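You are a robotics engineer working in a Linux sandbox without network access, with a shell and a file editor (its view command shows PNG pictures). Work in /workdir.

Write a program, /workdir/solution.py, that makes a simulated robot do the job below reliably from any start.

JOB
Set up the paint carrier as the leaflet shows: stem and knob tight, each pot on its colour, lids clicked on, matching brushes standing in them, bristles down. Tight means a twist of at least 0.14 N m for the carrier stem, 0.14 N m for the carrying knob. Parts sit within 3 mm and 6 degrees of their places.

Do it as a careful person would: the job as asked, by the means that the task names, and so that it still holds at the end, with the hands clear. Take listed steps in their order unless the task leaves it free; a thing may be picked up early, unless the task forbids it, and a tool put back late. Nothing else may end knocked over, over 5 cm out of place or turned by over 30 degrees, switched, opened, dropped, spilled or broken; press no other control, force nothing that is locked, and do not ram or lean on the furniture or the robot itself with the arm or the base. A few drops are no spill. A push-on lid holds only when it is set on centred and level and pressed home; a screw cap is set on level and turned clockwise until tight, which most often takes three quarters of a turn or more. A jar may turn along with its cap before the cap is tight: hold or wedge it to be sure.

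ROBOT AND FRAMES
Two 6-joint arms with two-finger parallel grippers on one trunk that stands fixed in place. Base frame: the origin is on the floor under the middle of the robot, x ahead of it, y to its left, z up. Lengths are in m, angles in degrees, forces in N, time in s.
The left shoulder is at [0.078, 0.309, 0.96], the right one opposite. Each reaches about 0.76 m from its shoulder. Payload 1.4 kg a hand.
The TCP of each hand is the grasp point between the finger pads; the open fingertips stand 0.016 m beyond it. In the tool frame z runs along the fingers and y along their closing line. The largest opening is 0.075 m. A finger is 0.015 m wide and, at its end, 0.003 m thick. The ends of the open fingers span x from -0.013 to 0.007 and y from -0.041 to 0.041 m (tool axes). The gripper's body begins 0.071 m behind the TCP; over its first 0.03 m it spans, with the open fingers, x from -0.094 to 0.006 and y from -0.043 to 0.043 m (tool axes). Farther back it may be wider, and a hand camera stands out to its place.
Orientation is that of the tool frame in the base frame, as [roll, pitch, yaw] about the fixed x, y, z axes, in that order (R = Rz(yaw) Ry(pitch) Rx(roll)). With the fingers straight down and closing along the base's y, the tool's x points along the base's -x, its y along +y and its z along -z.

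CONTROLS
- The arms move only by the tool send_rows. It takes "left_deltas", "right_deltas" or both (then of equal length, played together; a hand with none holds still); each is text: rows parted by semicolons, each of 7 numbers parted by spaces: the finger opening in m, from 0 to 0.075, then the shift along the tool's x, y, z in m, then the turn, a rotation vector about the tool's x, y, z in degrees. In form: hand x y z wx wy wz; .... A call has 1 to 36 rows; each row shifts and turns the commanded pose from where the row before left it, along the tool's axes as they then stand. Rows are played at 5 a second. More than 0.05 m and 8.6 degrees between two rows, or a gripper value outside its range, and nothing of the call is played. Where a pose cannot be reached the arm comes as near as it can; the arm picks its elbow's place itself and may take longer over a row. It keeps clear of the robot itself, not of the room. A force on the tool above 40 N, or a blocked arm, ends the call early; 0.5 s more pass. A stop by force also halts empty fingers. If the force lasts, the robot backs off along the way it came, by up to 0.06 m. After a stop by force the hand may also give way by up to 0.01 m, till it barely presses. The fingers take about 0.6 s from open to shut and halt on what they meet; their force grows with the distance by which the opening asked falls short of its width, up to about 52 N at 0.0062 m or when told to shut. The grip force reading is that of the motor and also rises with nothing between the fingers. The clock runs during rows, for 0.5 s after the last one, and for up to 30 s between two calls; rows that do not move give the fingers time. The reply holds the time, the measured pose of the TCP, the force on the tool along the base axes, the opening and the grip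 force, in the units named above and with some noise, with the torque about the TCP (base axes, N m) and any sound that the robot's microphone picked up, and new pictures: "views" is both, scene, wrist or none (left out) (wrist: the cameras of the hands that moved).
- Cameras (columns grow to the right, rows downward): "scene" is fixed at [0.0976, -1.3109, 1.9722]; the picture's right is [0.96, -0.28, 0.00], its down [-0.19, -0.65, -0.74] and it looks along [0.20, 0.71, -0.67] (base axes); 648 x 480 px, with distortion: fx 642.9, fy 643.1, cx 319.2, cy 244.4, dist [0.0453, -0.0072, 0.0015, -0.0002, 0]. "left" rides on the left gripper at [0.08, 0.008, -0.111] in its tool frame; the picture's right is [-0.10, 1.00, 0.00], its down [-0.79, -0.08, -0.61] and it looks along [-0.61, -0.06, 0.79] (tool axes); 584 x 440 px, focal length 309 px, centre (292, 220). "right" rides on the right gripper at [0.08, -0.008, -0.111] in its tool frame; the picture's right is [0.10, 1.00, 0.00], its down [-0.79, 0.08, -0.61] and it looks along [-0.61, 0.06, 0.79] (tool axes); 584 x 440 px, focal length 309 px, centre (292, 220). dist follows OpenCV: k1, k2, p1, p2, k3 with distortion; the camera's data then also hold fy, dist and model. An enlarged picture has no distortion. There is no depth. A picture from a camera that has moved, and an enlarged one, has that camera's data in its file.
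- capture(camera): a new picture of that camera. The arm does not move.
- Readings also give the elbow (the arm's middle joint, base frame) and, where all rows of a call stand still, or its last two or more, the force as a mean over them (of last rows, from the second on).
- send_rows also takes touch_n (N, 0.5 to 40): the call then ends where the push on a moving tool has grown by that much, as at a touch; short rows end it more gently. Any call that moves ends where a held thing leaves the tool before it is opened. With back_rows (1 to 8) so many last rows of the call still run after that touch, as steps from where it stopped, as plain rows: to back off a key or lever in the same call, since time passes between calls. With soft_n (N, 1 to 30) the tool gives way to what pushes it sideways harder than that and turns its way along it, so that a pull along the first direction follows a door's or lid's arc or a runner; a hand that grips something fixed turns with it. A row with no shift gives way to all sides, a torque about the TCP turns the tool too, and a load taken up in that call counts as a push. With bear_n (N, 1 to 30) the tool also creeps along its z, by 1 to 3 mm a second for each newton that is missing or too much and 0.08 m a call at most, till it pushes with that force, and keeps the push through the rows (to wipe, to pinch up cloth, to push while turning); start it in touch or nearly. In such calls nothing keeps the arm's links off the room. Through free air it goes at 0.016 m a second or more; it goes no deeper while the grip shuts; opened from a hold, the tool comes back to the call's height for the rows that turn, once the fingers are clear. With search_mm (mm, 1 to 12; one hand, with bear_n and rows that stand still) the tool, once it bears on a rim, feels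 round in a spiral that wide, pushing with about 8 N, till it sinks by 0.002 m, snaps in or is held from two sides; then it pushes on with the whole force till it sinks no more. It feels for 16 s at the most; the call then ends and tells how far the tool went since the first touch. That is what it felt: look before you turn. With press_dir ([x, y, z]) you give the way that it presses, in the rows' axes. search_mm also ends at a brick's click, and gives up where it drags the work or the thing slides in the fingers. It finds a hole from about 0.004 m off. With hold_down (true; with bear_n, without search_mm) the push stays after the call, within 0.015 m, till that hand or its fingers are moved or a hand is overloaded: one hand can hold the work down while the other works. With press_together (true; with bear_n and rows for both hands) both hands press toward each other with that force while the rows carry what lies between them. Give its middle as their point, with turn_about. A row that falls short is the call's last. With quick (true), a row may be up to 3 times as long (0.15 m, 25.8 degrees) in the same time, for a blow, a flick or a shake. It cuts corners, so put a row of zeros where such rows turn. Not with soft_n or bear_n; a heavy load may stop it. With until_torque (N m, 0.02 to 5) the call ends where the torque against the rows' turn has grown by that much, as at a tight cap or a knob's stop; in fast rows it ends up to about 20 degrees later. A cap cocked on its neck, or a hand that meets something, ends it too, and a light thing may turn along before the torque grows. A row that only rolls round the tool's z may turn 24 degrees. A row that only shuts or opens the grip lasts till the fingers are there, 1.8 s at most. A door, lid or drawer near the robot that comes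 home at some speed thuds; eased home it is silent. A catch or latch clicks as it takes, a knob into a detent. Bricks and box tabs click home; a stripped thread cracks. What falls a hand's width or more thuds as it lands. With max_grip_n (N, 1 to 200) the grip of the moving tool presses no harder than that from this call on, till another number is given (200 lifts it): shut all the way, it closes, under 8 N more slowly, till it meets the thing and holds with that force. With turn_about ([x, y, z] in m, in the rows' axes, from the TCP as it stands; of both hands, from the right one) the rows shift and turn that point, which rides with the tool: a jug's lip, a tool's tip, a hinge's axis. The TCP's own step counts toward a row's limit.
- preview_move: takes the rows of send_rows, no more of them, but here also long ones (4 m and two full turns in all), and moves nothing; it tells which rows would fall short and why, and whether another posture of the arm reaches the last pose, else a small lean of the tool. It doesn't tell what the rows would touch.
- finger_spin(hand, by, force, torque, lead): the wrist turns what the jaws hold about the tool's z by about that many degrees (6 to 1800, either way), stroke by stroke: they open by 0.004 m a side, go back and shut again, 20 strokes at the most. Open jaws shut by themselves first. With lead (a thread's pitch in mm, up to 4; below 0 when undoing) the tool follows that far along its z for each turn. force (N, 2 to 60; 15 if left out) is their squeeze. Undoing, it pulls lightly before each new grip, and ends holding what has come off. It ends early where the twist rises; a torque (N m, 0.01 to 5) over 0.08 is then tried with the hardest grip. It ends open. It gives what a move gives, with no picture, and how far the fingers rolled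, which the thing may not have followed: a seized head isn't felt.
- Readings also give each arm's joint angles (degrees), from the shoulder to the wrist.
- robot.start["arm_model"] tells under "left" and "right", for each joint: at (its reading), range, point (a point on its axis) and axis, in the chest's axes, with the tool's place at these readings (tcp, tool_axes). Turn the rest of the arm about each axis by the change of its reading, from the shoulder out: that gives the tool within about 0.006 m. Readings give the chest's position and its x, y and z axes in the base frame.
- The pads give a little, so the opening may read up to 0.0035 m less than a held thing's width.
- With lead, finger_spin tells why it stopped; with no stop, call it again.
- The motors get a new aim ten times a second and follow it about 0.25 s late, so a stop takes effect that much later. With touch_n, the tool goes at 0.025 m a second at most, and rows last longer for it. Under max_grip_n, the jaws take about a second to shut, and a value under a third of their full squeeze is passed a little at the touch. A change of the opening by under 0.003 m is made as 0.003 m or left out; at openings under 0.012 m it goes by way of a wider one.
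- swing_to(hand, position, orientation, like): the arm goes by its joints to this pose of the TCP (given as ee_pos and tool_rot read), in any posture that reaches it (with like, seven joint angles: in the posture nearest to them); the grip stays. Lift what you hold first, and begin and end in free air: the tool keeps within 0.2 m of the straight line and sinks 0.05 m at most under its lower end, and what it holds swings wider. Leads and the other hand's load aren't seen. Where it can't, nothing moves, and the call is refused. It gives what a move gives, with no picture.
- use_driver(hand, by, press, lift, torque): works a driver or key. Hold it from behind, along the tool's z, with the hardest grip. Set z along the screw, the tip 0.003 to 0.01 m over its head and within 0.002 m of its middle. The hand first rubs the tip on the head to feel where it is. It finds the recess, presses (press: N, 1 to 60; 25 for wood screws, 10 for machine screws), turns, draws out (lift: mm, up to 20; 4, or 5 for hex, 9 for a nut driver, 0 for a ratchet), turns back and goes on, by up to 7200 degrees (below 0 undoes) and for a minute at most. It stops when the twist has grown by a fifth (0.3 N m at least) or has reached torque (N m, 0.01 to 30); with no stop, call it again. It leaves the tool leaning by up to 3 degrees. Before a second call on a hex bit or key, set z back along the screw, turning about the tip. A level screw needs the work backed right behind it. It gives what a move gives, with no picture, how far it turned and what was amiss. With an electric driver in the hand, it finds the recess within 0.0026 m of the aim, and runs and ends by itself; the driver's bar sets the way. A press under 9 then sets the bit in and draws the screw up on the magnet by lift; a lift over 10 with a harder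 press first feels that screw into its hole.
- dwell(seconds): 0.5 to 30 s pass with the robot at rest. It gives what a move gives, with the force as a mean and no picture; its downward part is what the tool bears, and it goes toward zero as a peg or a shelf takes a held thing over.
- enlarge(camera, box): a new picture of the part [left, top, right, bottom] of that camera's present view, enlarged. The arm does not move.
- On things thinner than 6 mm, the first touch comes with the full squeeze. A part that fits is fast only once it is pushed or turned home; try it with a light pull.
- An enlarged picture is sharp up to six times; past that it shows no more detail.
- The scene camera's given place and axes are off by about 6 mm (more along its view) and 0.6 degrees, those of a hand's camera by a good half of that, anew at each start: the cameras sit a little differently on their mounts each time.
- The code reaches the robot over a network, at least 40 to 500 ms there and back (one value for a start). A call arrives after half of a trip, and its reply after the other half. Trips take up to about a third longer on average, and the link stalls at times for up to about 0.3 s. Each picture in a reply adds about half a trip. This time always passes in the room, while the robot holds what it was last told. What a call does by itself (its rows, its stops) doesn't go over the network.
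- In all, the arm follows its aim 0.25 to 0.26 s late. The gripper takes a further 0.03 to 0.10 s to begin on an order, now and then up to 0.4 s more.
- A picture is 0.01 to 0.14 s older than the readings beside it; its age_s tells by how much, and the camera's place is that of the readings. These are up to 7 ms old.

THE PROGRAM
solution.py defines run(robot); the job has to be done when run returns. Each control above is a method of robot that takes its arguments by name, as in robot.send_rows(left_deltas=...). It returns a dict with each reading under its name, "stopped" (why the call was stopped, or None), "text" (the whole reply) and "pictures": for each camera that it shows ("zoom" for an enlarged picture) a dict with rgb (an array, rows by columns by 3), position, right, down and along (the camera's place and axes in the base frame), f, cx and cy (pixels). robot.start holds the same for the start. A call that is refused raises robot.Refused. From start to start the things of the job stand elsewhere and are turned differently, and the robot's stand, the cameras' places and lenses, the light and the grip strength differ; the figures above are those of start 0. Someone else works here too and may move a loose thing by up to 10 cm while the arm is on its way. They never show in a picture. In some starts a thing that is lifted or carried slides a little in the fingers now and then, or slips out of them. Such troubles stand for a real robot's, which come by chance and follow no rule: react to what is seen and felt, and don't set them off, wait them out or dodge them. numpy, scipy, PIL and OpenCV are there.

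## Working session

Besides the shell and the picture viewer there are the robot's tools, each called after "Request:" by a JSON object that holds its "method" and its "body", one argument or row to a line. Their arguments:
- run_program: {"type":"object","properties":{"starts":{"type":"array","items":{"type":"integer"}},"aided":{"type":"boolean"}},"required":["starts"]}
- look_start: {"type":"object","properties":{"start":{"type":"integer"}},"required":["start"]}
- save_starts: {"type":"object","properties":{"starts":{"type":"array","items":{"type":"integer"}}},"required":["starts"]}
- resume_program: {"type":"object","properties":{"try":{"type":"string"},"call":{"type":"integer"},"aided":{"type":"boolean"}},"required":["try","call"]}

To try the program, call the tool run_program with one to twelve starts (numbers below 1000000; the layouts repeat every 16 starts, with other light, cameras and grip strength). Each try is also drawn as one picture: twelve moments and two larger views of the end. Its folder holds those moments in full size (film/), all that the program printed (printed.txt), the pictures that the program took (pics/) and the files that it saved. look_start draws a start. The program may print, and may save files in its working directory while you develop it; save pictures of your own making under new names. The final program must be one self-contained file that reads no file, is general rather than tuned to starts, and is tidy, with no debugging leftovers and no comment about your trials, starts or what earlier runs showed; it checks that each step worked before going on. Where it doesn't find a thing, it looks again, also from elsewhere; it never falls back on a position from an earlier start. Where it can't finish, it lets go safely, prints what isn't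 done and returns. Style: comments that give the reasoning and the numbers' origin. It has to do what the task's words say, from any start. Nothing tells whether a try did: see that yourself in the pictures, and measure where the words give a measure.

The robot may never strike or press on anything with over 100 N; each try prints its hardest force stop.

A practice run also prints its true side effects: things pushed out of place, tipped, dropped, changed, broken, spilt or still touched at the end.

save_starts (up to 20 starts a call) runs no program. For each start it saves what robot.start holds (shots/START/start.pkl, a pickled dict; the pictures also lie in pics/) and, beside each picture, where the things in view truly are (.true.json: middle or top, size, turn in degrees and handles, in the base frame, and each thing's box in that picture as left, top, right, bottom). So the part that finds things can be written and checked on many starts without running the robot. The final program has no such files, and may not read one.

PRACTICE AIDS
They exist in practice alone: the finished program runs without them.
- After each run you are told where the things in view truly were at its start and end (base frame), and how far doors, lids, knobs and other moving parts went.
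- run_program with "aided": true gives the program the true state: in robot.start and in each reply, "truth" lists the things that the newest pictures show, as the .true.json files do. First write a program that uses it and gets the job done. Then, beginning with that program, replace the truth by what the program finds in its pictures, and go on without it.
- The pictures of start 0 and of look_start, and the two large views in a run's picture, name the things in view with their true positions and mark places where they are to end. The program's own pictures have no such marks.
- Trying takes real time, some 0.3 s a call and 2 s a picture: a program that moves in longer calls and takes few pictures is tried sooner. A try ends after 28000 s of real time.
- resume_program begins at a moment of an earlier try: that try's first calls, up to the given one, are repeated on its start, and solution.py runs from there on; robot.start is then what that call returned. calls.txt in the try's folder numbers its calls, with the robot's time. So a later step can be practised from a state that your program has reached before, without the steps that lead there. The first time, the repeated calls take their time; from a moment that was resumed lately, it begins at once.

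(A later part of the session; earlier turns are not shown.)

View /workdir/dev/m.png

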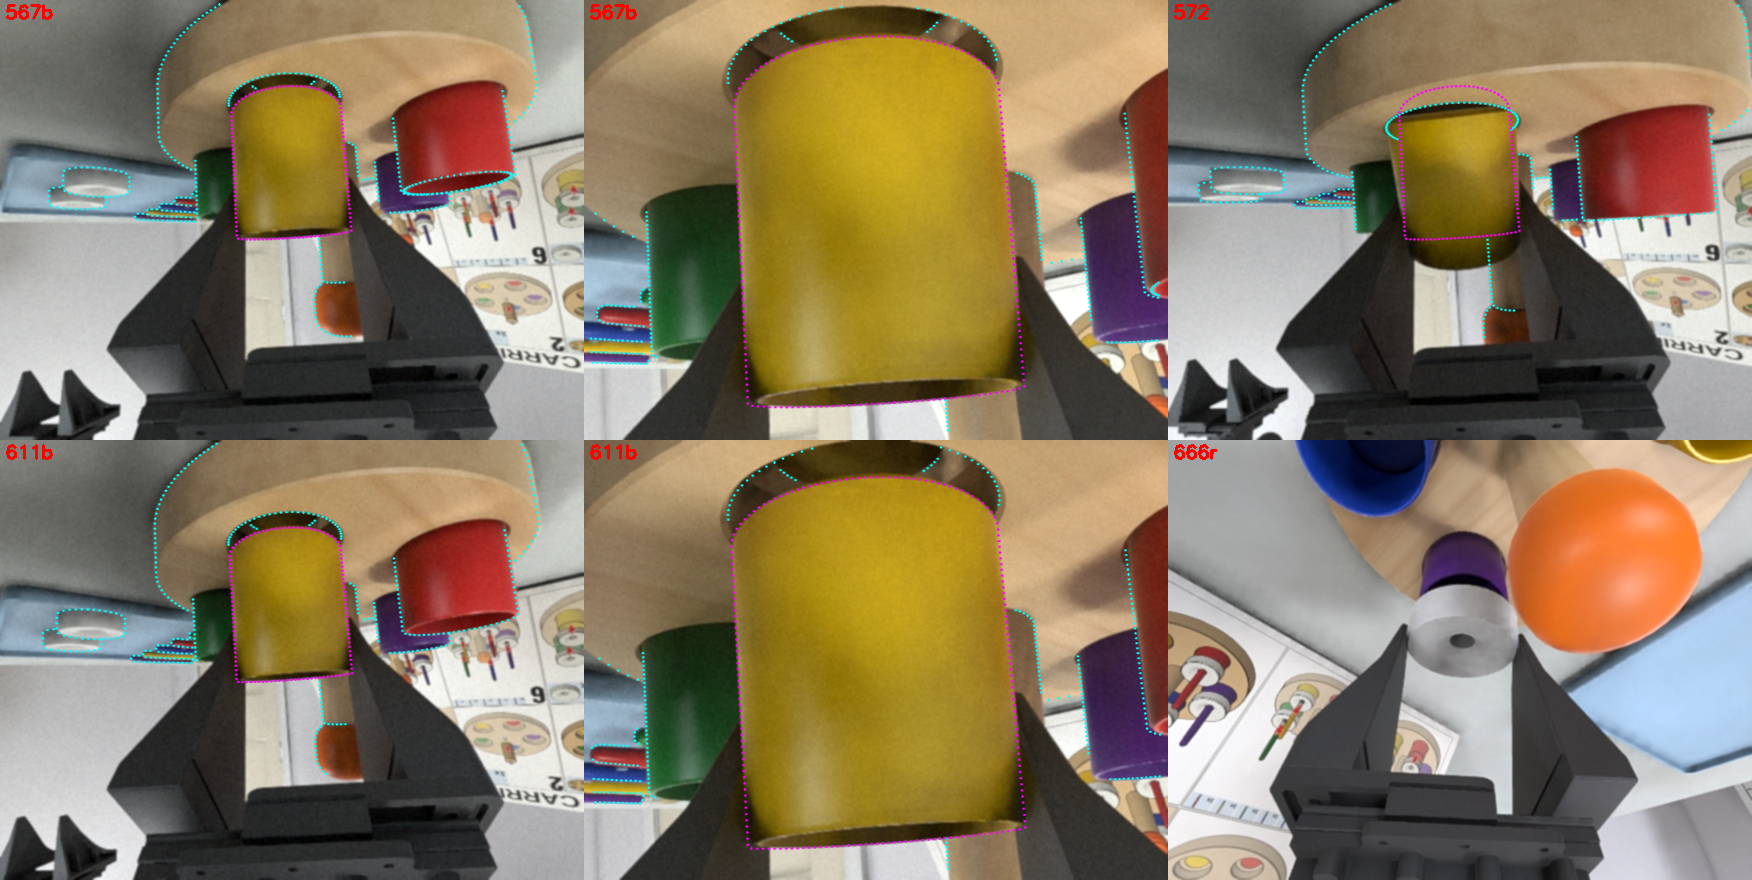

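```bash
cd /workdir; python dev/relook.py 019:0 256z 92z 019:4 243z 019:0 256zl 92zl 019:4 243zl
```

```text
256 ['knob', 'base', 'lid', 'lid', 'red brush', 'blue brush'] miss []
92 ['stem', 'base', 'lid', 'lid', 'green brush', 'red brush', 'blue brush'] miss []
243 ['knob', 'base', 'lid'] miss []
256 ['knob', 'base', 'lid', 'lid', 'red brush', 'blue brush'] miss []
92 ['stem', 'base', 'lid', 'lid', 'green brush', 'red brush', 'blue brush'] miss []
243 ['knob', 'base', 'lid'] miss []
```

View /workdir/dev/m.png

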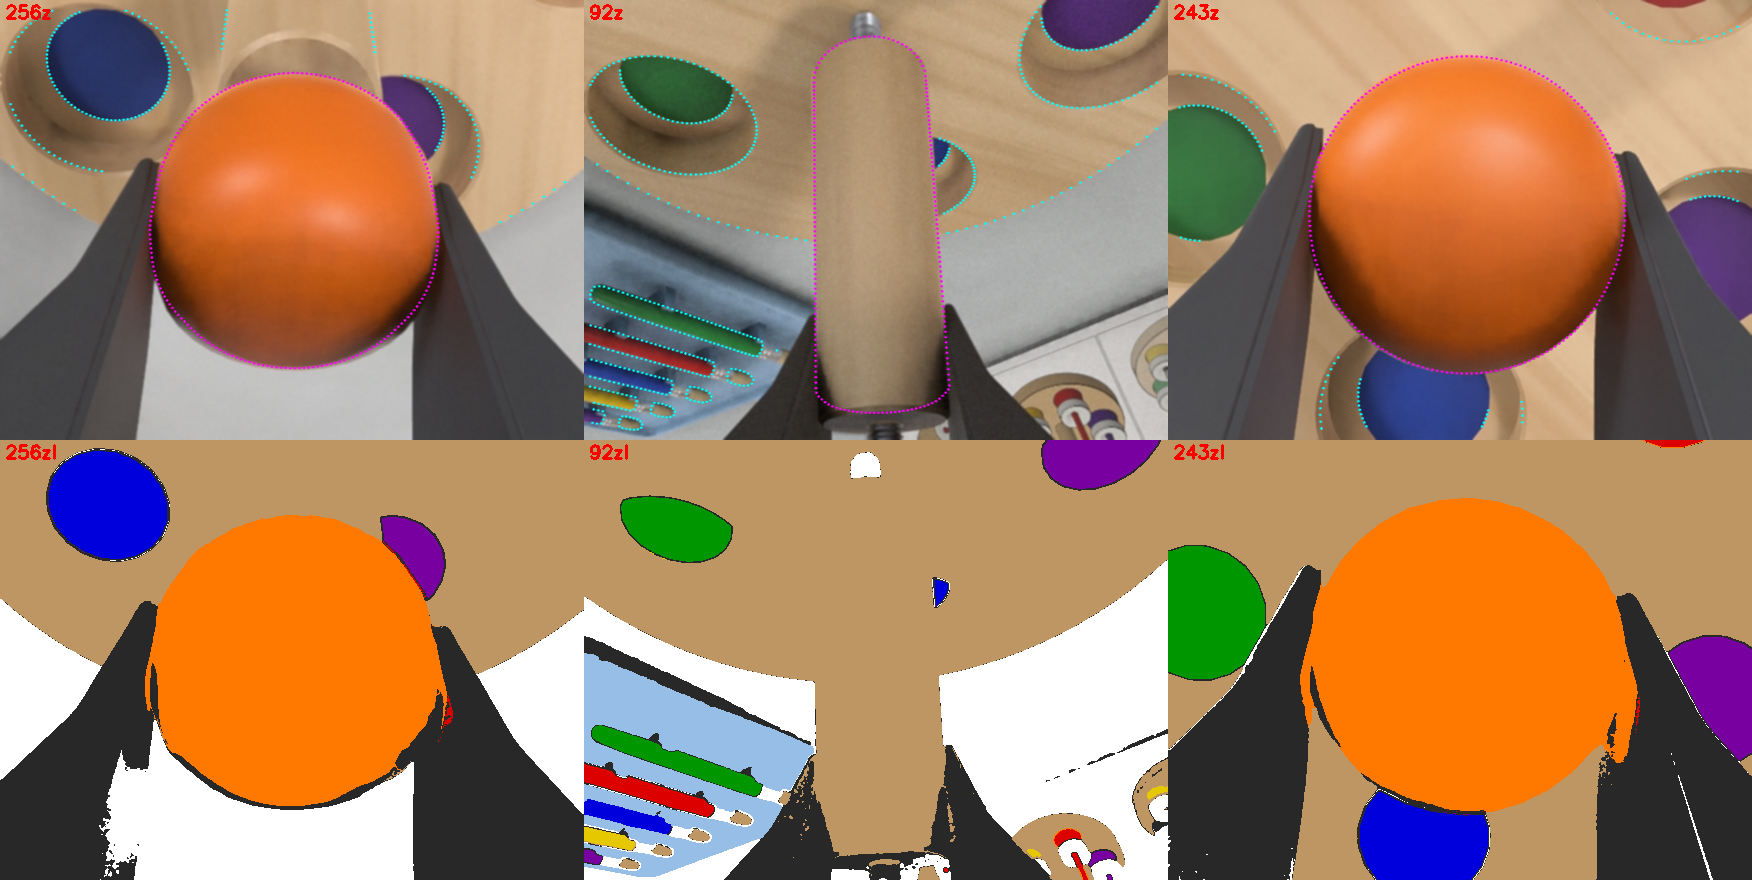

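```bash
cd /workdir; ls; ls dev dev/src; wc -l dev/src/*.py; cat dev/build.sh; cat dev/full.py; cat dev/devlib.py
```

```text
dev
pics
runs
shots
solution.py
start0
dev:
__pycache__
basefit.py
basefit2.py
basefit3.py
build.sh
cmp.py
col.py
devlib.py
errfit.py
errfit2.py
fk1.py
fric.py
full.py
grip.py
lib0.py
m.png
m2.png
mont.py
offw.py
plat.py
poses.pkl
prof.py
proffit.py
proffit2.py
relook.py
sc0.png
sc1.png
sc2.png
sc3.png
sol.py
src
steps.py
stiff.py
sub.py
t_vis.py
tru.py
wview.py

dev/src:
05_trace.py
10_geometry.py
20_vision.py
30_world.py
35_ground.py
40_arm.py
50_paths.py
60_survey.py
65_check.py
70_grips.py
80_skills.py
85_screw.py
90_plan.py
    1 dev/src/05_trace.py
  239 dev/src/10_geometry.py
  355 dev/src/20_vision.py
  290 dev/src/30_world.py
   90 dev/src/35_ground.py
  197 dev/src/40_arm.py
  123 dev/src/50_paths.py
  106 dev/src/60_survey.py
   38 dev/src/65_check.py
   89 dev/src/70_grips.py
  216 dev/src/80_skills.py
  106 dev/src/85_screw.py
  144 dev/src/90_plan.py
 1994 total
cd /workdir; cat dev/src/[0-9]*.py > dev/sol.py
import sys; sys.path.insert(0,'/workdir/dev')
from devlib import *
run=wrap_run(sol.run)
import sys,pickle,time,traceback,os,copy,zlib,glob; sys.path.insert(0,'/workdir/dev')
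import sol
from sol import *
np.set_printoptions(linewidth=200,suppress=True,precision=2)
LOG=[None]; ROB=[None]
class Rec:
    def __init__(s,robot):
        s.r=robot; s.start=robot.start; s.log=[('start',{},s.strip(robot.start))]; s.Refused=robot.Refused; s.last=robot.start
        for d in 'pws': os.makedirs(d,exist_ok=True)
    def strip(s,r): return {k:v for k,v in r.items() if k!='pictures'}
    def __getattr__(s,n):
        def f(**k):
            r=getattr(s.r,n)(**k)
            if r.get('pictures'): pickle.dump({c:{**p,'rgb':cv2.imencode('.png',p['rgb'],[cv2.IMWRITE_PNG_COMPRESSION,1])[1]} for c,p in r['pictures'].items()},open('p/%04d.pkl'%len(s.log),'wb'))
            s.log.append((n,k,s.strip(r)))
            if 'left_ee_pos' in r or 'right_ee_pos' in r: s.last={**s.last,**r}
            return r
        return f
    def save(s): pickle.dump(s.log,open('log.pkl','wb'))
def shots(run,n): return {c:{**p,'rgb':cv2.imdecode(p['rgb'],1)} for c,p in pickle.load(open(run+'/p/%04d.pkl'%n,'rb')).items()}
def note(*a):
    r=ROB[0]
    if r is None: return print(*a)
    if LOG[0] is None: LOG[0]=open('notes.txt','w')
    print('[%d %.0fs]'%(len(r.log)-1,r.last.get('time',0)),*a,file=LOG[0]); LOG[0].flush()
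def draw(W,arm,pic):
    im=np.clip(pic.rgb[...,::-1]*255,0,255).astype(np.uint8).copy()
    for p in W.parts:
        if p.state=='loose' or p.state=='fitted' and p.kind=='brush': T=inverse(arm.camera())@W.pose_of(p); o=W.outline(arm,W.members(p))
        elif p is arm.holding: T=p.pose; o=Outline([(p,np.eye(4))],[],True)
        else: continue
        if T[2,3]<-0.1 or length(T[:3,3])>0.7: continue
        for u in pic.project(o.points(pic,T)[0]): cv2.circle(im,(int(u[0]*16),int(u[1]*16)),10,(0,0,255) if p.misses else (255,0,255) if p.state=='held' else (255,255,0),-1,cv2.LINE_AA,4)
    return im
def dump(W,name):
    keep=[(a.robot,getattr(a,'latest',None)) for a in W.arms]; pts=W.ground.points; W.ground.points=None
    for a in W.arms: a.robot=a.latest=None
    open(name,'wb').write(zlib.compress(pickle.dumps(W),1)); W.ground.points=pts
    for a,k in zip(W.arms,keep): a.robot,a.latest=k
def load(name):
    b=open(name,'rb').read(); W=pickle.loads(zlib.decompress(b) if b[0]==0x78 else b); W.ground.points=Ground().points
    for p in W.parts:
        for k,v in Part(p.kind,p.colour).__dict__.items():
            if not hasattr(p,k) or k in('radius','height'): setattr(p,k,v)
    for k,v in World().__dict__.items():
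        if not hasattr(W,k): setattr(W,k,v)
    for a in W.arms: a.__dict__.setdefault('heard','')
    return W
_look=Arm.look
def look(self,close_up=None):
    n=len(ROB[0].log); dump(self.world,'w/%04d.pkl'%n)
    t=time.process_time(); seen=_look(self,close_up); W=self.world; lost=[str(p) for p in W.parts if p.state=='lost']
    note('look',n,self.side,'%.2f'%(time.process_time()-t),'seen',len(seen),'base' if W.base in seen else '','LOAD-UNSEEN' if self.holding is not None and self.holding not in seen else '',('lost',lost if len(lost)<3 else len(lost)) if lost else '',[str(p) for p in W.parts if p.misses] or '')
    return seen
Arm.look=look
USUAL=('_ee_pos','_tool_rot','_force','force','_torque','_opening','angles','_elbow','z of','position','axes','time','text','pictures','truth','real')
def extra(r): return {k:v for k,v in r.items() if not k.endswith(USUAL) and v and not k.startswith('stopped ')}
_send=Arm.send
def send(self,path,options):
    try: return _send(self,path,options)
    finally:
        r=ROB[0].log[-1][2]
        if extra(r): note('   !',extra(r))
Arm.send=send
def wrap_run(main):
    def run(robot):
        rob=ROB[0]=Rec(robot); LOG[0]=None; t=time.time()
        try: main(rob)
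        except Exception: note(traceback.format_exc()); print(traceback.format_exc()[-300:])
        finally: note('END real %.0f'%(time.time()-t)); rob.save()
    return run
sol.trace=note
def revive(robot,path):
    W=load('/workdir/runs/'+path)
    for a in W.arms: a.robot=robot
    if 'left_ee_pos' not in robot.start: robot.dwell(seconds=.5)
    for a in W.arms: a.take_readings(robot.last)
    return W
def tr(*names):
    for l in ROB[0].log[::-1][:2]:
        T=[(t['name'][-8:],t['centre'],t['yaw'],t['tilt']) for t in l[2].get('truth',[]) if any(n in t['name'] for n in names) and (t['centre'][2]>.773 or 'base' in t['name'])]
        if T: return T
_adv=sol.advance
def advance(W):
    dump(W,'s/%04d.pkl'%(len(ROB[0].log)-1)); return _adv(W)
sol.advance=advance
```

```bash
cd /workdir; cat dev/src/0*.py dev/src/10*.py dev/src/20*.py
```

```text
def trace(*a): pass
import collections
import itertools

import cv2
import numpy as np
from scipy.linalg import block_diag
from scipy.optimize import linear_sum_assignment
from scipy.spatial.distance import cdist
from scipy.spatial.transform import Rotation

MM = 0.001
DEG = np.pi / 180
UP = np.array([0.0, 0.0, 1.0])


# ======================================================================================
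# Poses.  A pose is a 4 x 4 matrix, a twist is (rotation vector, shift).  Most helpers
# also take stacks of them.
# ======================================================================================

def shift(vector):
    vector = np.asarray(vector, float)
    pose = np.tile(np.eye(4), vector.shape[:-1] + (1, 1))
    pose[..., :3, 3] = vector
    return pose


def turn(axis, angle):
    """Rotation about the axis 'x', 'y' or 'z'."""
    angle = np.asarray(angle, float)
    i, j = {"x": (1, 2), "y": (2, 0), "z": (0, 1)}[axis]
    pose = np.tile(np.eye(4), angle.shape + (1, 1))
    pose[..., i, i] = pose[..., j, j] = np.cos(angle)
    pose[..., j, i] = np.sin(angle)
    pose[..., i, j] = -np.sin(angle)
    return pose


inverse = np.linalg.inv


def place_of(pose):
    return pose[..., :3, 3]


def length(vector):
    return np.sqrt(np.sum(np.square(vector), axis=-1))


def unit(vector):
    return vector / np.maximum(length(vector), 1e-12)[..., None]


def wrap(angle):
    return (angle + np.pi) % (2 * np.pi) - np.pi


def heading(vector):
    return np.arctan2(vector[..., 1], vector[..., 0])


def apply(pose, points):
    """Points (n x 3) of the pose's own frame, in the outer frame."""
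    return points @ np.swapaxes(pose[..., :3, :3], -1, -2) + pose[..., None, :3, 3]


def raised(pose, height):
    return shift(np.multiply.outer(height, UP)) @ pose


def nudge(pose, twist):
    """The pose turned about its own origin and shifted, both in the outer axes."""
    twist = np.asarray(twist, float)
    out = shift(place_of(pose) + twist[..., 3:])
    out[..., :3, :3] = Rotation.from_rotvec(twist[..., :3]).as_matrix() @ pose[..., :3, :3]
    return out


def difference(goal, pose):
    """The twist that nudges pose onto goal."""
    spin = Rotation.from_matrix(goal[..., :3, :3] @ np.swapaxes(pose[..., :3, :3], -1, -2))
    return np.concatenate([spin.as_rotvec(), place_of(goal) - place_of(pose)], axis=-1)


def lever(offset):
    """Matrix that carries a twist over to a point at this offset on the same body."""
    out = np.eye(6)
    out[3:, :3] = np.cross(offset, np.eye(3))
    return out


def tilt_of(pose):
    return np.arccos(np.clip(pose[2, 2], -1, 1))


def aligned(pose, axis):
    """The pose turned the shortest way till its z lies along axis."""
    cross = np.cross(pose[:3, 2], axis)
    angle = np.arctan2(length(cross), pose[:3, 2] @ axis)
    return nudge(pose, np.r_[unit(cross) * angle, 0, 0, 0])


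def tool_pose(position, yaw, lean):
    """Tool with a level closing line that faces yaw (camera behind) and leans forward."""
    return shift(position) @ turn("z", yaw) @ turn("y", np.pi - np.asarray(lean))


def circle(radius, height, count):
    angle = np.arange(count) * 2 * np.pi / count
    return np.c_[radius * np.cos(angle), radius * np.sin(angle), np.full(count, height)]


def corners(low, high):
    return np.array(list(itertools.product(*zip(low, high))), float)


# ======================================================================================
# The robot's build.  Link lengths and ranges are those of robot.start["arm_model"], put
# in closed form; the hand's outline is measured in enlarged pictures of it.
# ======================================================================================

SIDES = {"left": 1, "right": -1}
SHOULDER_OUT, UPPER_ARM, WRIST_LINK = 0.020, 0.264, 0.074
FOREARM = np.array([-0.060, 0.0, 0.245])
WRIST_TO_TCP = np.array([0.044, 0.0, 0.1663])
# The elbow is straight at 14 degrees; nearer to that than 22 its angle is ill-conditioned.
JOINT_LOW = np.array([-148, -88, 22, -88, 2, -118]) * DEG
JOINT_HIGH = np.array([173, 118, 175, 88, 178, 118]) * DEG

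# A finger from tip to root: tool z, tool x of its front edge, thickness.
FINGER = np.array([[16, -6, 3], [0, -19, 6], [-20, -35, 11], [-42, -56, 19], [-52, -75, 24],
                   [-58, -96, 24], [-70, -96, 24]]) * MM
FINGER_BACK = 0.007
WIDE_OPEN = 0.075


def shoulder(sign):
    return np.array([0.06, 0.3 * sign, 0.96])


def link_frames(sign, joints):
    """Frames after each of the six joints, and that of the tool."""
    q = np.moveaxis(joints, -1, 0)
    steps = [shift(shoulder(sign)) @ turn("z", -sign * q[0]),
             shift([SHOULDER_OUT, 0, 0]) @ turn("y", q[1]),
             shift([0, 0, UPPER_ARM]) @ turn("y", q[2]),
             shift(FOREARM) @ turn("y", q[3]),
             shift([0, 0, WRIST_LINK]) @ turn("x", -sign * (q[4] - np.pi / 2)),
             turn("z", -sign * q[5]),
             shift(WRIST_TO_TCP)]
    return list(itertools.accumulate(steps, np.matmul))


def forward(sign, joints):
    return link_frames(sign, joints)[-1]


def joints_for(sign, pose):
    """Joint angles (elbow up) for a tool pose.  Out of reach, the elbow leaves its range."""
    wrist = place_of(pose) - pose[..., :3, :3] @ WRIST_TO_TCP - shoulder(sign)
    swing = heading(wrist)
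    axes = turn("z", -swing) @ pose
    pitch = np.arctan2(axes[..., 0, 2], axes[..., 2, 2]) % (2 * np.pi)
    sideways = np.arcsin(np.clip(axes[..., 1, 2], -1, 1))
    roll = np.arctan2(axes[..., 1, 0], axes[..., 1, 1])
    out = length(wrist[..., :2]) - SHOULDER_OUT - WRIST_LINK * np.sin(pitch)
    high = wrist[..., 2] - WRIST_LINK * np.cos(pitch)
    fore = length(FOREARM)
    cosine = (out ** 2 + high ** 2 - UPPER_ARM ** 2 - fore ** 2) / (2 * UPPER_ARM * fore)
    bend = np.arccos(np.clip(cosine, -1, 1))
    upper = np.arctan2(out, high) - np.arctan2(fore * np.sin(bend), UPPER_ARM + fore * np.cos(bend))
    elbow = bend + np.arctan2(-FOREARM[0], FOREARM[2])
    return np.stack([-sign * swing, upper, elbow, pitch - upper - elbow,
                     np.pi / 2 + sign * sideways, -sign * roll], axis=-1)


def joint_room(joints):
    """The least angle that any joint has left to its end."""
    return np.minimum(joints - JOINT_LOW, JOINT_HIGH - joints).min(axis=-1)


def joint_axes(sign, joints):
    """A point on each joint's axis, the axis, and the tool's pose."""
    frames = link_frames(sign, joints)
    columns = zip(frames, (2, 1, 1, 1, 0, 2), (-sign, 1, 1, 1, -sign, -sign))
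    axes = np.array([frame[:3, column] * way for frame, column, way in columns])
    return place_of(np.array(frames[:6])), axes, frames[6]


def weight_torques(sign, joints):
    """Rough torques of the arm's own weight; only their pattern matters, for the sag."""
    at, axes, tool = joint_axes(sign, joints)
    torques = np.zeros(6)
    for centre, kilograms, carriers in (((at[1] + at[2]) / 2, 1.5, 2), ((at[2] + at[3]) / 2, 1.0, 3),
                                        (at[4], 0.5, 4), (at[4] + 0.06 * tool[:3, 2], 1.1, 5)):
        moments = np.cross(centre - at[:carriers], -9.81 * kilograms * UP)
        torques[:carriers] += np.sum(axes[:carriers] * moments, axis=1)
    return torques


def finger_section(z):
    """Front edge and thickness of a finger at this tool z."""
    return [np.interp(-z, -FINGER[:, 0], FINGER[:, column]) for column in (1, 2)]


def hand_balls(sign, opening):
    """The hand as balls (x, y, z, radius) in the tool frame: fingers, body, camera."""
    balls = []
    for z in np.array([14.5, 8, 1, -7, -16, -26, -37, -49, -62]) * MM:
        front, thick = finger_section(z)
        count = 2 + int((FINGER_BACK - front - thick) / max(0.8 * thick, 0.008))
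        for x in np.linspace(FINGER_BACK - 0.4 * thick, front + 0.5 * thick, count):
            balls += [(x, way * (opening + thick) / 2, z, thick / 2) for way in (1, -1)]
    balls += [(x, y, -0.079, 0.011) for x in np.linspace(-0.086, -0.002, 5)
              for y in np.linspace(-0.035, 0.035, 5)]
    balls += [(-0.044, 0, z, 0.032) for z in (-0.11, -0.135, -0.16, -0.185)]
    balls += [(x, 0.008 * sign, -0.122, 0.009) for x in (0.0, 0.02, 0.04, 0.06)]
    balls += [(-0.080, 0, -0.098, 0.018), (0.087, 0.009 * sign, -0.120, 0.018)]
    return np.array(balls)


def link_balls(sign, joints):
    """Centres and radii of balls round the upper arm, forearm and wrist motors."""
    frames = link_frames(sign, joints)
    centres = [apply(frames[1], np.linspace([0, 0, 0.04], [0, 0, UPPER_ARM], 5)),
               apply(frames[2], np.linspace([FOREARM[0], 0, 0], FOREARM, 6)),
               apply(frames[3], np.array([[-0.045, 0, 0.04], [-0.045, 0, WRIST_LINK],
                                          [-0.075, 0, WRIST_LINK]]))]
    return np.concatenate(centres, axis=-2), np.full(14, 0.04)


def hand_blocks(opening):
    """Convex pieces of the hand (corner points, tool frame) that its own camera sees."""
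    blocks = [corners([-0.094, -0.045, -0.087], [0.007, 0.045, -0.066])]
    for way, pair in itertools.product((1, -1), zip(FINGER, FINGER[1:])):
        blocks.append(np.vstack([corners([front, way * opening / 2, z],
                                         [FINGER_BACK, way * (opening / 2 + thick), z])
                                 for z, front, thick in pair]))
    return blocks


# ======================================================================================
# The kit.  Every part is a solid of revolution; its frame sits at the middle of its
# foot (a brush: at the tip of the bristles) with z along the axis.  Sizes are in mm and
# come from outlines fitted to enlarged pictures of the parts.
# ======================================================================================

# Colour classes.  The paints are in the order of the wells, anticlockwise from above.
RED, YELLOW, GREEN, BLUE, PURPLE, ORANGE, WOOD, WHITE, TRAY, OTHER = range(10)
PAINTS = (RED, YELLOW, GREEN, BLUE, PURPLE)
PAINT_NAMES = dict(zip(PAINTS, ("red", "yellow", "green", "blue", "purple")))

# Convex bodies as rings (radius, height).
PROFILES = {
    "base": [(102.3, 0), (104, 1.7), (104, 27), (103, 28)],
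    "stem": [(12.5, 0), (14, 1.5), (14, 83), (13, 84)],
    "knob": [(11, 0), (14.5, 0.9), (17.4, 3.5), (19.4, 7.5), (20, 12), (20, 20), (19.3, 24),
             (17.1, 27.5), (13.8, 29.9), (10, 30.6)],
    "pot": [(23.8, 0), (24.2, 0.5), (24.2, 54)],
    "lid": [(27.3, 0), (27.3, 15.2), (26.5, 16)],
    "brush": [(5.3, 33.5), (5.4, 100), (4.8, 132), (3.4, 135), (0.5, 136)],
    "bristles": [(3, 0), (4.5, 4), (5, 10), (4.8, 16)],
}
PROFILES = {kind: np.array(rings, float) * MM for kind, rings in PROFILES.items()}
BASE_TOP, WELL_FLOOR, WELL_CIRCLE = 0.028, 0.012, 0.068
WELL_MOUTH = (0.0247, 0.0270)
WELL_SPOT = (0.0169, 0.0122)
POT_MOUTH = (0.0228, 0.054)
LID_HOLE = (0.0063, 0.0105)
STUD = (0.004, 0.014)
LID_SEAT, POT_FLOOR = 0.041, 0.004
TRAY_FLOOR, TRAY_RIM = 0.004, 0.010
REST_STATIONS, REST_SIZE = (0.038, 0.108), (0.008, 0.022, 0.040)


def well_centre(paint):
    angle = paint * 2 * np.pi / len(PAINTS)
    return WELL_CIRCLE * np.array([np.cos(angle), np.sin(angle), 0.0])


class Part:
    """One part of the kit and what is believed about it."""

    def __init__(self, kind, colour):
        self.kind, self.colour = kind, colour
        self.radius, self.height = PROFILES[kind].max(axis=0)
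        self.well = colour if colour in PAINTS else None
        self.state = "lost"     # lost, loose, held or fitted
        self.pose = None        # loose: in the world; held: in the hand's camera; fitted: in the base
        self.misses = 0         # pictures in a row that should have shown it and did not
        self.fast = False       # screwed tight, clicked on, or in a seat that needs neither
        self.fallen = False     # once it has dropped, it may lie anyhow

    def __str__(self):
        return f"{PAINT_NAMES[self.colour]} {self.kind}" if self.colour in PAINTS else self.kind

    def seat(self, well=None):
        """Where the leaflet has this part, in the base's frame."""
        if self.kind in ("stem", "knob"):
            return shift(UP * (BASE_TOP + (self.kind == "knob") * PROFILES["stem"][-1, 1]))
        height = WELL_FLOOR + {"pot": 0.0, "lid": LID_SEAT, "brush": POT_FLOOR}[self.kind]
        return shift(well_centre(self.well if well is None else well) + height * UP)

    def solids(self, pose):
        out = [Cylinder(pose, self.radius, self.height)]
        if self.kind in ("base", "stem"):
            out.append(Cylinder(pose @ shift(UP * self.height), *STUD))
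        return out

    def middle(self, pose):
        return place_of(pose) + pose[..., :3, 2] * self.height / 2

    def skin(self, pose):
        """Points on the part's surface, about 0.012 m apart."""
        heights = np.linspace(0, self.height, 2 + int(self.height / 0.012))
        return apply(pose, np.vstack([circle(self.radius, z, 4 + int(self.radius / 0.0025)) for z in heights]))

    def balls(self, pose):
        points = self.skin(pose)
        return np.c_[points, np.zeros(len(points))]


class Cylinder:
    def __init__(self, pose, radius, height):
        self.into = inverse(pose @ shift(UP * height / 2))
        self.radius, self.half = radius, height / 2

    def distance(self, points):
        p = apply(self.into, points)
        side, end = np.hypot(p[..., 0], p[..., 1]) - self.radius, np.abs(p[..., 2]) - self.half
        return np.hypot(np.maximum(side, 0), np.maximum(end, 0)) + np.minimum(np.maximum(side, end), 0)

    def hides(self, eye, points):
        """Which sight lines from the eye to the points pass through it (or within 1.5 mm)."""
        start = apply(self.into, eye[None])[0]
        way = apply(self.into, points) - start + 1e-9
        square = way[:, 0] ** 2 + way[:, 1] ** 2
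        nearest = -(way[:, :2] @ start[:2]) / square
        chord = nearest ** 2 - (start[:2] @ start[:2] - (self.radius + 0.0015) ** 2) / square
        half_chord = np.sqrt(np.maximum(chord, 0))
        ends = (np.array([[-self.half], [self.half]]) - start[2]) / way[:, 2]
        enter = np.maximum(np.maximum(nearest - half_chord, ends.min(axis=0)), 0)
        leave = np.minimum(np.minimum(nearest + half_chord, ends.max(axis=0)), 0.98)
        return enter < leave


class Box:
    def __init__(self, pose, size):
        self.into, self.half = inverse(pose), np.asarray(size) / 2

    def distance(self, points):
        out = np.abs(apply(self.into, points)) - self.half
        return length(np.maximum(out, 0)) + np.minimum(out.max(axis=-1), 0)

    def hides(self, eye, points):
        start = apply(self.into, eye[None])[0]
        way = apply(self.into, points) - start + 1e-9
        ends = np.array([(-self.half - start) / way, (self.half - start) / way])
        return np.maximum(ends.min(axis=0).max(axis=1), 0) < np.minimum(ends.max(axis=0).min(axis=1), 1)


class Balls:
    def __init__(self, centres, radii):
        self.centres, self.radii = centres, radii

    def distance(self, points):
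        gaps = cdist(points.reshape(-1, 3), self.centres) - self.radii
        return gaps.min(axis=1).reshape(points.shape[:-1])

    def hides(self, eye, points):
        ways, centres = points - eye, self.centres - eye
        share = np.clip(ways @ centres.T / np.sum(ways ** 2, axis=1)[:, None], 0, 1)
        return np.any(length(share[..., None] * ways[:, None] - centres) < self.radii, axis=1)


# ======================================================================================
# Vision.  A part is measured by laying its predicted outline on the edges in a picture.
# ======================================================================================

def white_level(rgb):
    """The table's colour in a whole hand-camera picture.

    The gripper's body fills the lower edge and is neutral grey, which takes out the
    camera's cast well enough to tell the bright neutral pixels from the pale blue trays."""
    body = np.median(rgb[385:430, 150:400].reshape(-1, 3), axis=0) + 1.0
    small = cv2.resize(rgb, None, fx=0.25, fy=0.25, interpolation=cv2.INTER_AREA).reshape(-1, 3)
    ratio = small / body
    neutral = (ratio.max(axis=1) > 1.6) & (np.ptp(ratio, axis=1) < 0.14 * ratio.max(axis=1))
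    return np.median(small[neutral], axis=0) if neutral.mean() > 0.03 else 2.8 * body * [1.02, 1, 0.95]


def classify(rgb):
    """Colour class of each pixel of a balanced picture (the table at 0.7).  The limits lie
    in the gaps between the kit's clusters of hue and saturation."""
    hue, saturation, value = cv2.split(cv2.cvtColor(rgb, cv2.COLOR_RGB2HSV))
    label = np.full(hue.shape, OTHER, np.uint8)
    label[(saturation < 0.15) & (value > 0.33)] = WHITE
    for colour, low, high, least, darkest in (
            (TRAY, 185, 226, 0.15, 0.25), (WOOD, 18, 50, 0.17, 0.2), (RED, -20, 10, 0.35, 0.08),
            (ORANGE, 10, 23, 0.45, 0.2), (ORANGE, 10, 30, 0.63, 0.2), (YELLOW, 41, 65, 0.42, 0.2),
            (YELLOW, 33, 65, 0.65, 0.08), (GREEN, 95, 165, 0.3, 0.06), (BLUE, 216, 244, 0.46, 0.08),
            (PURPLE, 250, 300, 0.3, 0.08)):
        label[((hue - low) % 360 < high - low) & (saturation > least) & (value > darkest)] = colour
    return label


class Picture:
    """A hand camera's picture, balanced and classified, with the hand masked out."""

    def __init__(self, shot, white, tool_in_camera, opening):
        self.f = shot["f"]
        self.centre = np.array([shot["cx"], shot["cy"]]) - 0.5
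        self.rgb = cv2.GaussianBlur((shot["rgb"] * (0.7 / white)).astype(np.float32), (0, 0), 0.8)
        self.label = classify(self.rgb)
        blocks = [apply(tool_in_camera, block) for block in hand_blocks(opening)]
        self.above_palm, self.free = self.outside(blocks[:1]), self.outside(blocks)

    def outside(self, blocks):
        """Mask of the pixels that miss these convex blocks, by 1.5 mm at the fingertips."""
        mask = np.ones(self.label.shape, np.uint8)
        for block in blocks:
            cv2.fillConvexPoly(mask, cv2.convexHull(self.project(block).astype(np.int32)), 0)
        rim = 2 * int(round(self.f / 100)) + 1
        return cv2.erode(mask, np.ones((rim, rim), np.uint8), borderValue=0)

    def project(self, points):
        """Pixels of points given in the camera's frame."""
        return self.centre + self.f * points[..., :2] / np.maximum(points[..., 2:], 0.005)

    def rays(self, pixels):
        slopes = (np.asarray(pixels, float) - self.centre) / self.f
        return np.concatenate([slopes, np.ones(slopes.shape[:-1] + (1,))], axis=-1)

    @staticmethod
    def at(image, pixels):
        columns = np.clip(np.rint(pixels[..., 0]), 0, image.shape[1] - 1).astype(int)
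        return image[np.clip(np.rint(pixels[..., 1]), 0, image.shape[0] - 1).astype(int), columns]


class Outline:
    """The contours of a rigid group of parts, as points that a picture can be asked about.

    members: (part, its pose in the group's frame).  in_the_way: solids in the camera's frame.
    The camera looks in between the fingers, so these hide nothing of a part that they hold."""

    def __init__(self, members, in_the_way, held=False):
        self.members, self.in_the_way, self.held = members, in_the_way, held

    @staticmethod
    def silhouette(rings, pose, colour, spacing):
        """Points on the silhouette of a convex body, spacing (an angle) apart."""
        cloud = apply(pose, np.vstack([circle(radius, height, 72) for radius, height in rings]))
        facing = aligned(np.eye(4), unit(cloud.mean(axis=0)))[:3, :3]
        seen = cloud @ facing
        flat = seen[:, :2] / np.maximum(seen[:, 2:], 0.005)
        hull = cv2.convexHull((1000 * flat).astype(np.float32), returnPoints=False)[:, 0]
        loop = cloud[np.r_[hull, hull[0]]]
        along = np.r_[0, np.cumsum(length(np.diff(unit(loop), axis=0)))]
        stations = np.linspace(0, along[-1], int(np.clip(along[-1] / spacing, 16, 200)), endpoint=False)
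        points, ahead = (np.column_stack([np.interp(s, along, column) for column in loop.T])
                         for s in (stations, stations + 1e-4))
        outward = np.cross(ahead - points, points)
        outward *= np.sign(outward @ -cloud.mean(axis=0))[:, None]
        return points, outward, np.full(len(points), colour)

    @staticmethod
    def rim(size, pose, colour, colour_inside, spacing, mouth=None):
        """Points on a circular edge that faces the camera, as far as they show through mouth."""
        eye = place_of(inverse(pose))
        count = int(np.clip(2 * np.pi * size[0] / length(eye) / spacing, 10, 90))
        points = circle(*size, count)
        shown = np.full(count, eye[2] - size[1] > 0.15 * length(eye))
        if mouth is not None:
            passing = points + (eye - points) * (mouth[1] - size[1]) / (eye[2] - size[1])
            shown &= length(passing[:, :2]) < mouth[0] - 0.002
        tangents = np.cross(UP, points[shown]) @ pose[:3, :3].T
        points = apply(pose, points[shown])
        outward = np.cross(points, tangents) * (1 if colour_inside else -1)
        return points, outward, np.full(len(points), colour)

    def curves(self, part, pose, spacing):
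        yield self.silhouette(PROFILES[part.kind], pose, part.colour, spacing)
        if part.kind == "base":
            filled = {other.well for other, _ in self.members}
            for paint in set(PAINTS) - filled:
                well = pose @ shift(well_centre(paint))
                yield self.rim(WELL_MOUTH, well, WOOD, False, spacing)
                yield self.rim(WELL_SPOT, well, paint, True, spacing, WELL_MOUTH)
        elif part.kind == "pot":
            yield self.rim(POT_MOUTH, pose, part.colour, True, spacing)
        elif part.kind == "lid":
            yield self.rim(LID_HOLE, pose, WHITE, False, spacing, (0.018, part.height))
        elif part.kind == "brush":
            yield self.silhouette(PROFILES["bristles"], pose, WOOD, spacing)

    def points(self, picture, pose):
        """Visible contour points (camera frame), their normals in the picture, the colour on
        their inner side, and the share of the contour that is visible."""
        placed = [(part, pose @ local) for part, local in self.members]
        solids = [(part, solid) for part, at in placed for solid in part.solids(at)]
        shown = picture.above_palm if self.held else picture.free
        found, total = [], 0
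        for part, at in placed:
            points, outward, colour = map(np.concatenate, zip(*self.curves(part, at, 4.0 / picture.f)))
            total += len(points)
            keep = np.flatnonzero((points[:, 2] > 0.02) & (picture.at(shown, picture.project(points)) > 0))
            for solid in self.in_the_way + [solid for owner, solid in solids if owner is not part]:
                keep = keep[~solid.hides(np.zeros(3), points[keep])]
            found.append((points[keep], outward[keep], colour[keep]))
        points, outward, colour = map(np.concatenate, zip(*found))
        return points, unit(outward[:, :2]), colour, len(points) / total

    def slide(self, picture, pose, spread):
        """Rough fit: slides the outline over the picture to where the colours agree best.
        spread is the covariance of the pose.  Gives the agreement (0 to 1) and the new pose."""
        points, normal, colour, _ = self.points(picture, pose)
        if len(points) < 8:
            return 0.0, pose
        every = 1 + len(points) // 160
        points, normal, colour = points[::every], normal[::every], colour[::every]
        moves = pixel_motion(picture, np.tile(points.mean(axis=0), (2, 1)), np.eye(2), pose)
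        doubt = moves @ spread @ moves.T + 0.5 * np.eye(2)
        reach = np.clip(3 * np.sqrt(np.diag(doubt)), 3, 110)
        step = max(1.0, reach.max() / 18)
        axes = [step * np.arange(-(r // step), r // step + 1) for r in reach]
        offsets = np.stack(np.meshgrid(*axes), axis=-1).reshape(-1, 2)
        pixels = picture.project(points) + offsets[:, None]
        inner, outer = (picture.at(picture.label, pixels + way * (1.5 + step / 2) * normal) == colour
                        for way in (-1, 1))
        agreement = np.mean(inner * np.where(outer, 0.3, 1.0), axis=1)
        best = np.argmax(agreement - 0.003 * np.sum(offsets @ inverse(doubt) * offsets, axis=1))
        return agreement[best], nudge(pose, spread @ moves.T @ np.linalg.solve(doubt, offsets[best]))

    def fit(self, pictures, guess, spread):
        """The pose at which the outline lies on the edges of all pictures, or None."""
        _, pose = self.slide(pictures[0], guess, spread)
        if length(place_of(pose) - place_of(guess)) > 0.004:
            _, pose = self.slide(pictures[0], pose, spread / 9)
        stiffness = inverse(spread)
        for reach in (6.0, 4.0, 2.5, 2.0):
            rows, gaps, scale, total = [], [], [], 0
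            for picture in pictures:
                points, normal, colour, _ = self.points(picture, pose)
                if len(points):
                    zoom = np.sqrt(picture.f / pictures[0].f)
                    gap, valid = find_edges(picture, picture.project(points), normal, colour, reach * zoom)
                    rows.append(pixel_motion(picture, points, normal, pose)[valid])
                    gaps.append(gap[valid])
                    scale.append(np.full(valid.sum(), zoom * reach / 3.5))
                    total += len(points)
            if sum(map(len, gaps)) < 8:
                return None
            rows, gaps, scale = map(np.concatenate, (rows, gaps, scale))
            twist, pull = np.zeros(6), stiffness @ difference(guess, pose)
            for softness in (3, 1.5, 1, 1):
                # Cauchy weights; an edge point is good to about 0.6 px, neighbours not independent.
                weight = 1 / (1 + ((gaps - rows @ twist) / (softness * scale)) ** 2) / 0.6 ** 2
                information = (rows.T * weight) @ rows
                twist = np.linalg.solve(information + stiffness, (rows.T * weight) @ gaps + pull)
            pose, left = nudge(pose, twist), gaps - rows @ twist
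        return Match(pose, information, (rows.T * weight) @ left, np.sum(np.abs(left) < 2 * scale) / total)


class Match:
    """A fitted pose (camera frame), what the edges alone say about a twist of it (information
    and gradient), and the share of the outline that lies on an edge."""

    def __init__(self, pose, information, gradient, support):
        self.pose, self.information, self.gradient, self.support = pose, information, gradient, support


def pixel_motion(picture, points, directions, pose):
    """How far each point's pixel moves along its direction for a twist of the pose."""
    slope = np.c_[directions, -np.sum(directions * points[:, :2], axis=1) / points[:, 2]]
    slope *= picture.f / points[:, 2:]
    return np.c_[np.cross(points - place_of(pose), slope), slope]


def find_edges(picture, pixels, normal, colour, reach):
    """Distance along each normal to the nearest clear edge with the right colour inside."""
    offsets = 0.5 * np.arange(-int(2 * reach) - 6, int(2 * reach) + 7)
    probes = (pixels[:, None] + normal[:, None] * offsets[:, None]).astype(np.float32)
    rgb = cv2.remap(picture.rgb, probes[..., 0], probes[..., 1], cv2.INTER_CUBIC,
                    borderMode=cv2.BORDER_REPLICATE)
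    contrast = length(np.gradient(rgb, 0.5, axis=1))
    own = picture.at(picture.label, probes) == colour[:, None]
    before, here, after = contrast[:, 5:-7], contrast[:, 6:-6], contrast[:, 7:-5]
    score = np.sqrt(np.minimum(here, 0.15)) * np.exp(-0.5 * (offsets[6:-6] / reach) ** 2)
    score *= (here >= before) & (here > after) & (here > 0.015) & (own[:, :-12] | own[:, 2:-10])
    score *= np.where(own[:, 11:-1], 0.45, 1.0)
    index = np.arange(len(pixels)), score.argmax(axis=1)
    bend = np.minimum(before[index] - 2 * here[index] + after[index], -1e-9)
    gap = offsets[6 + index[1]] + 0.25 * np.clip((before[index] - after[index]) / bend, -1, 1)
    return gap, score[index] > 0
```

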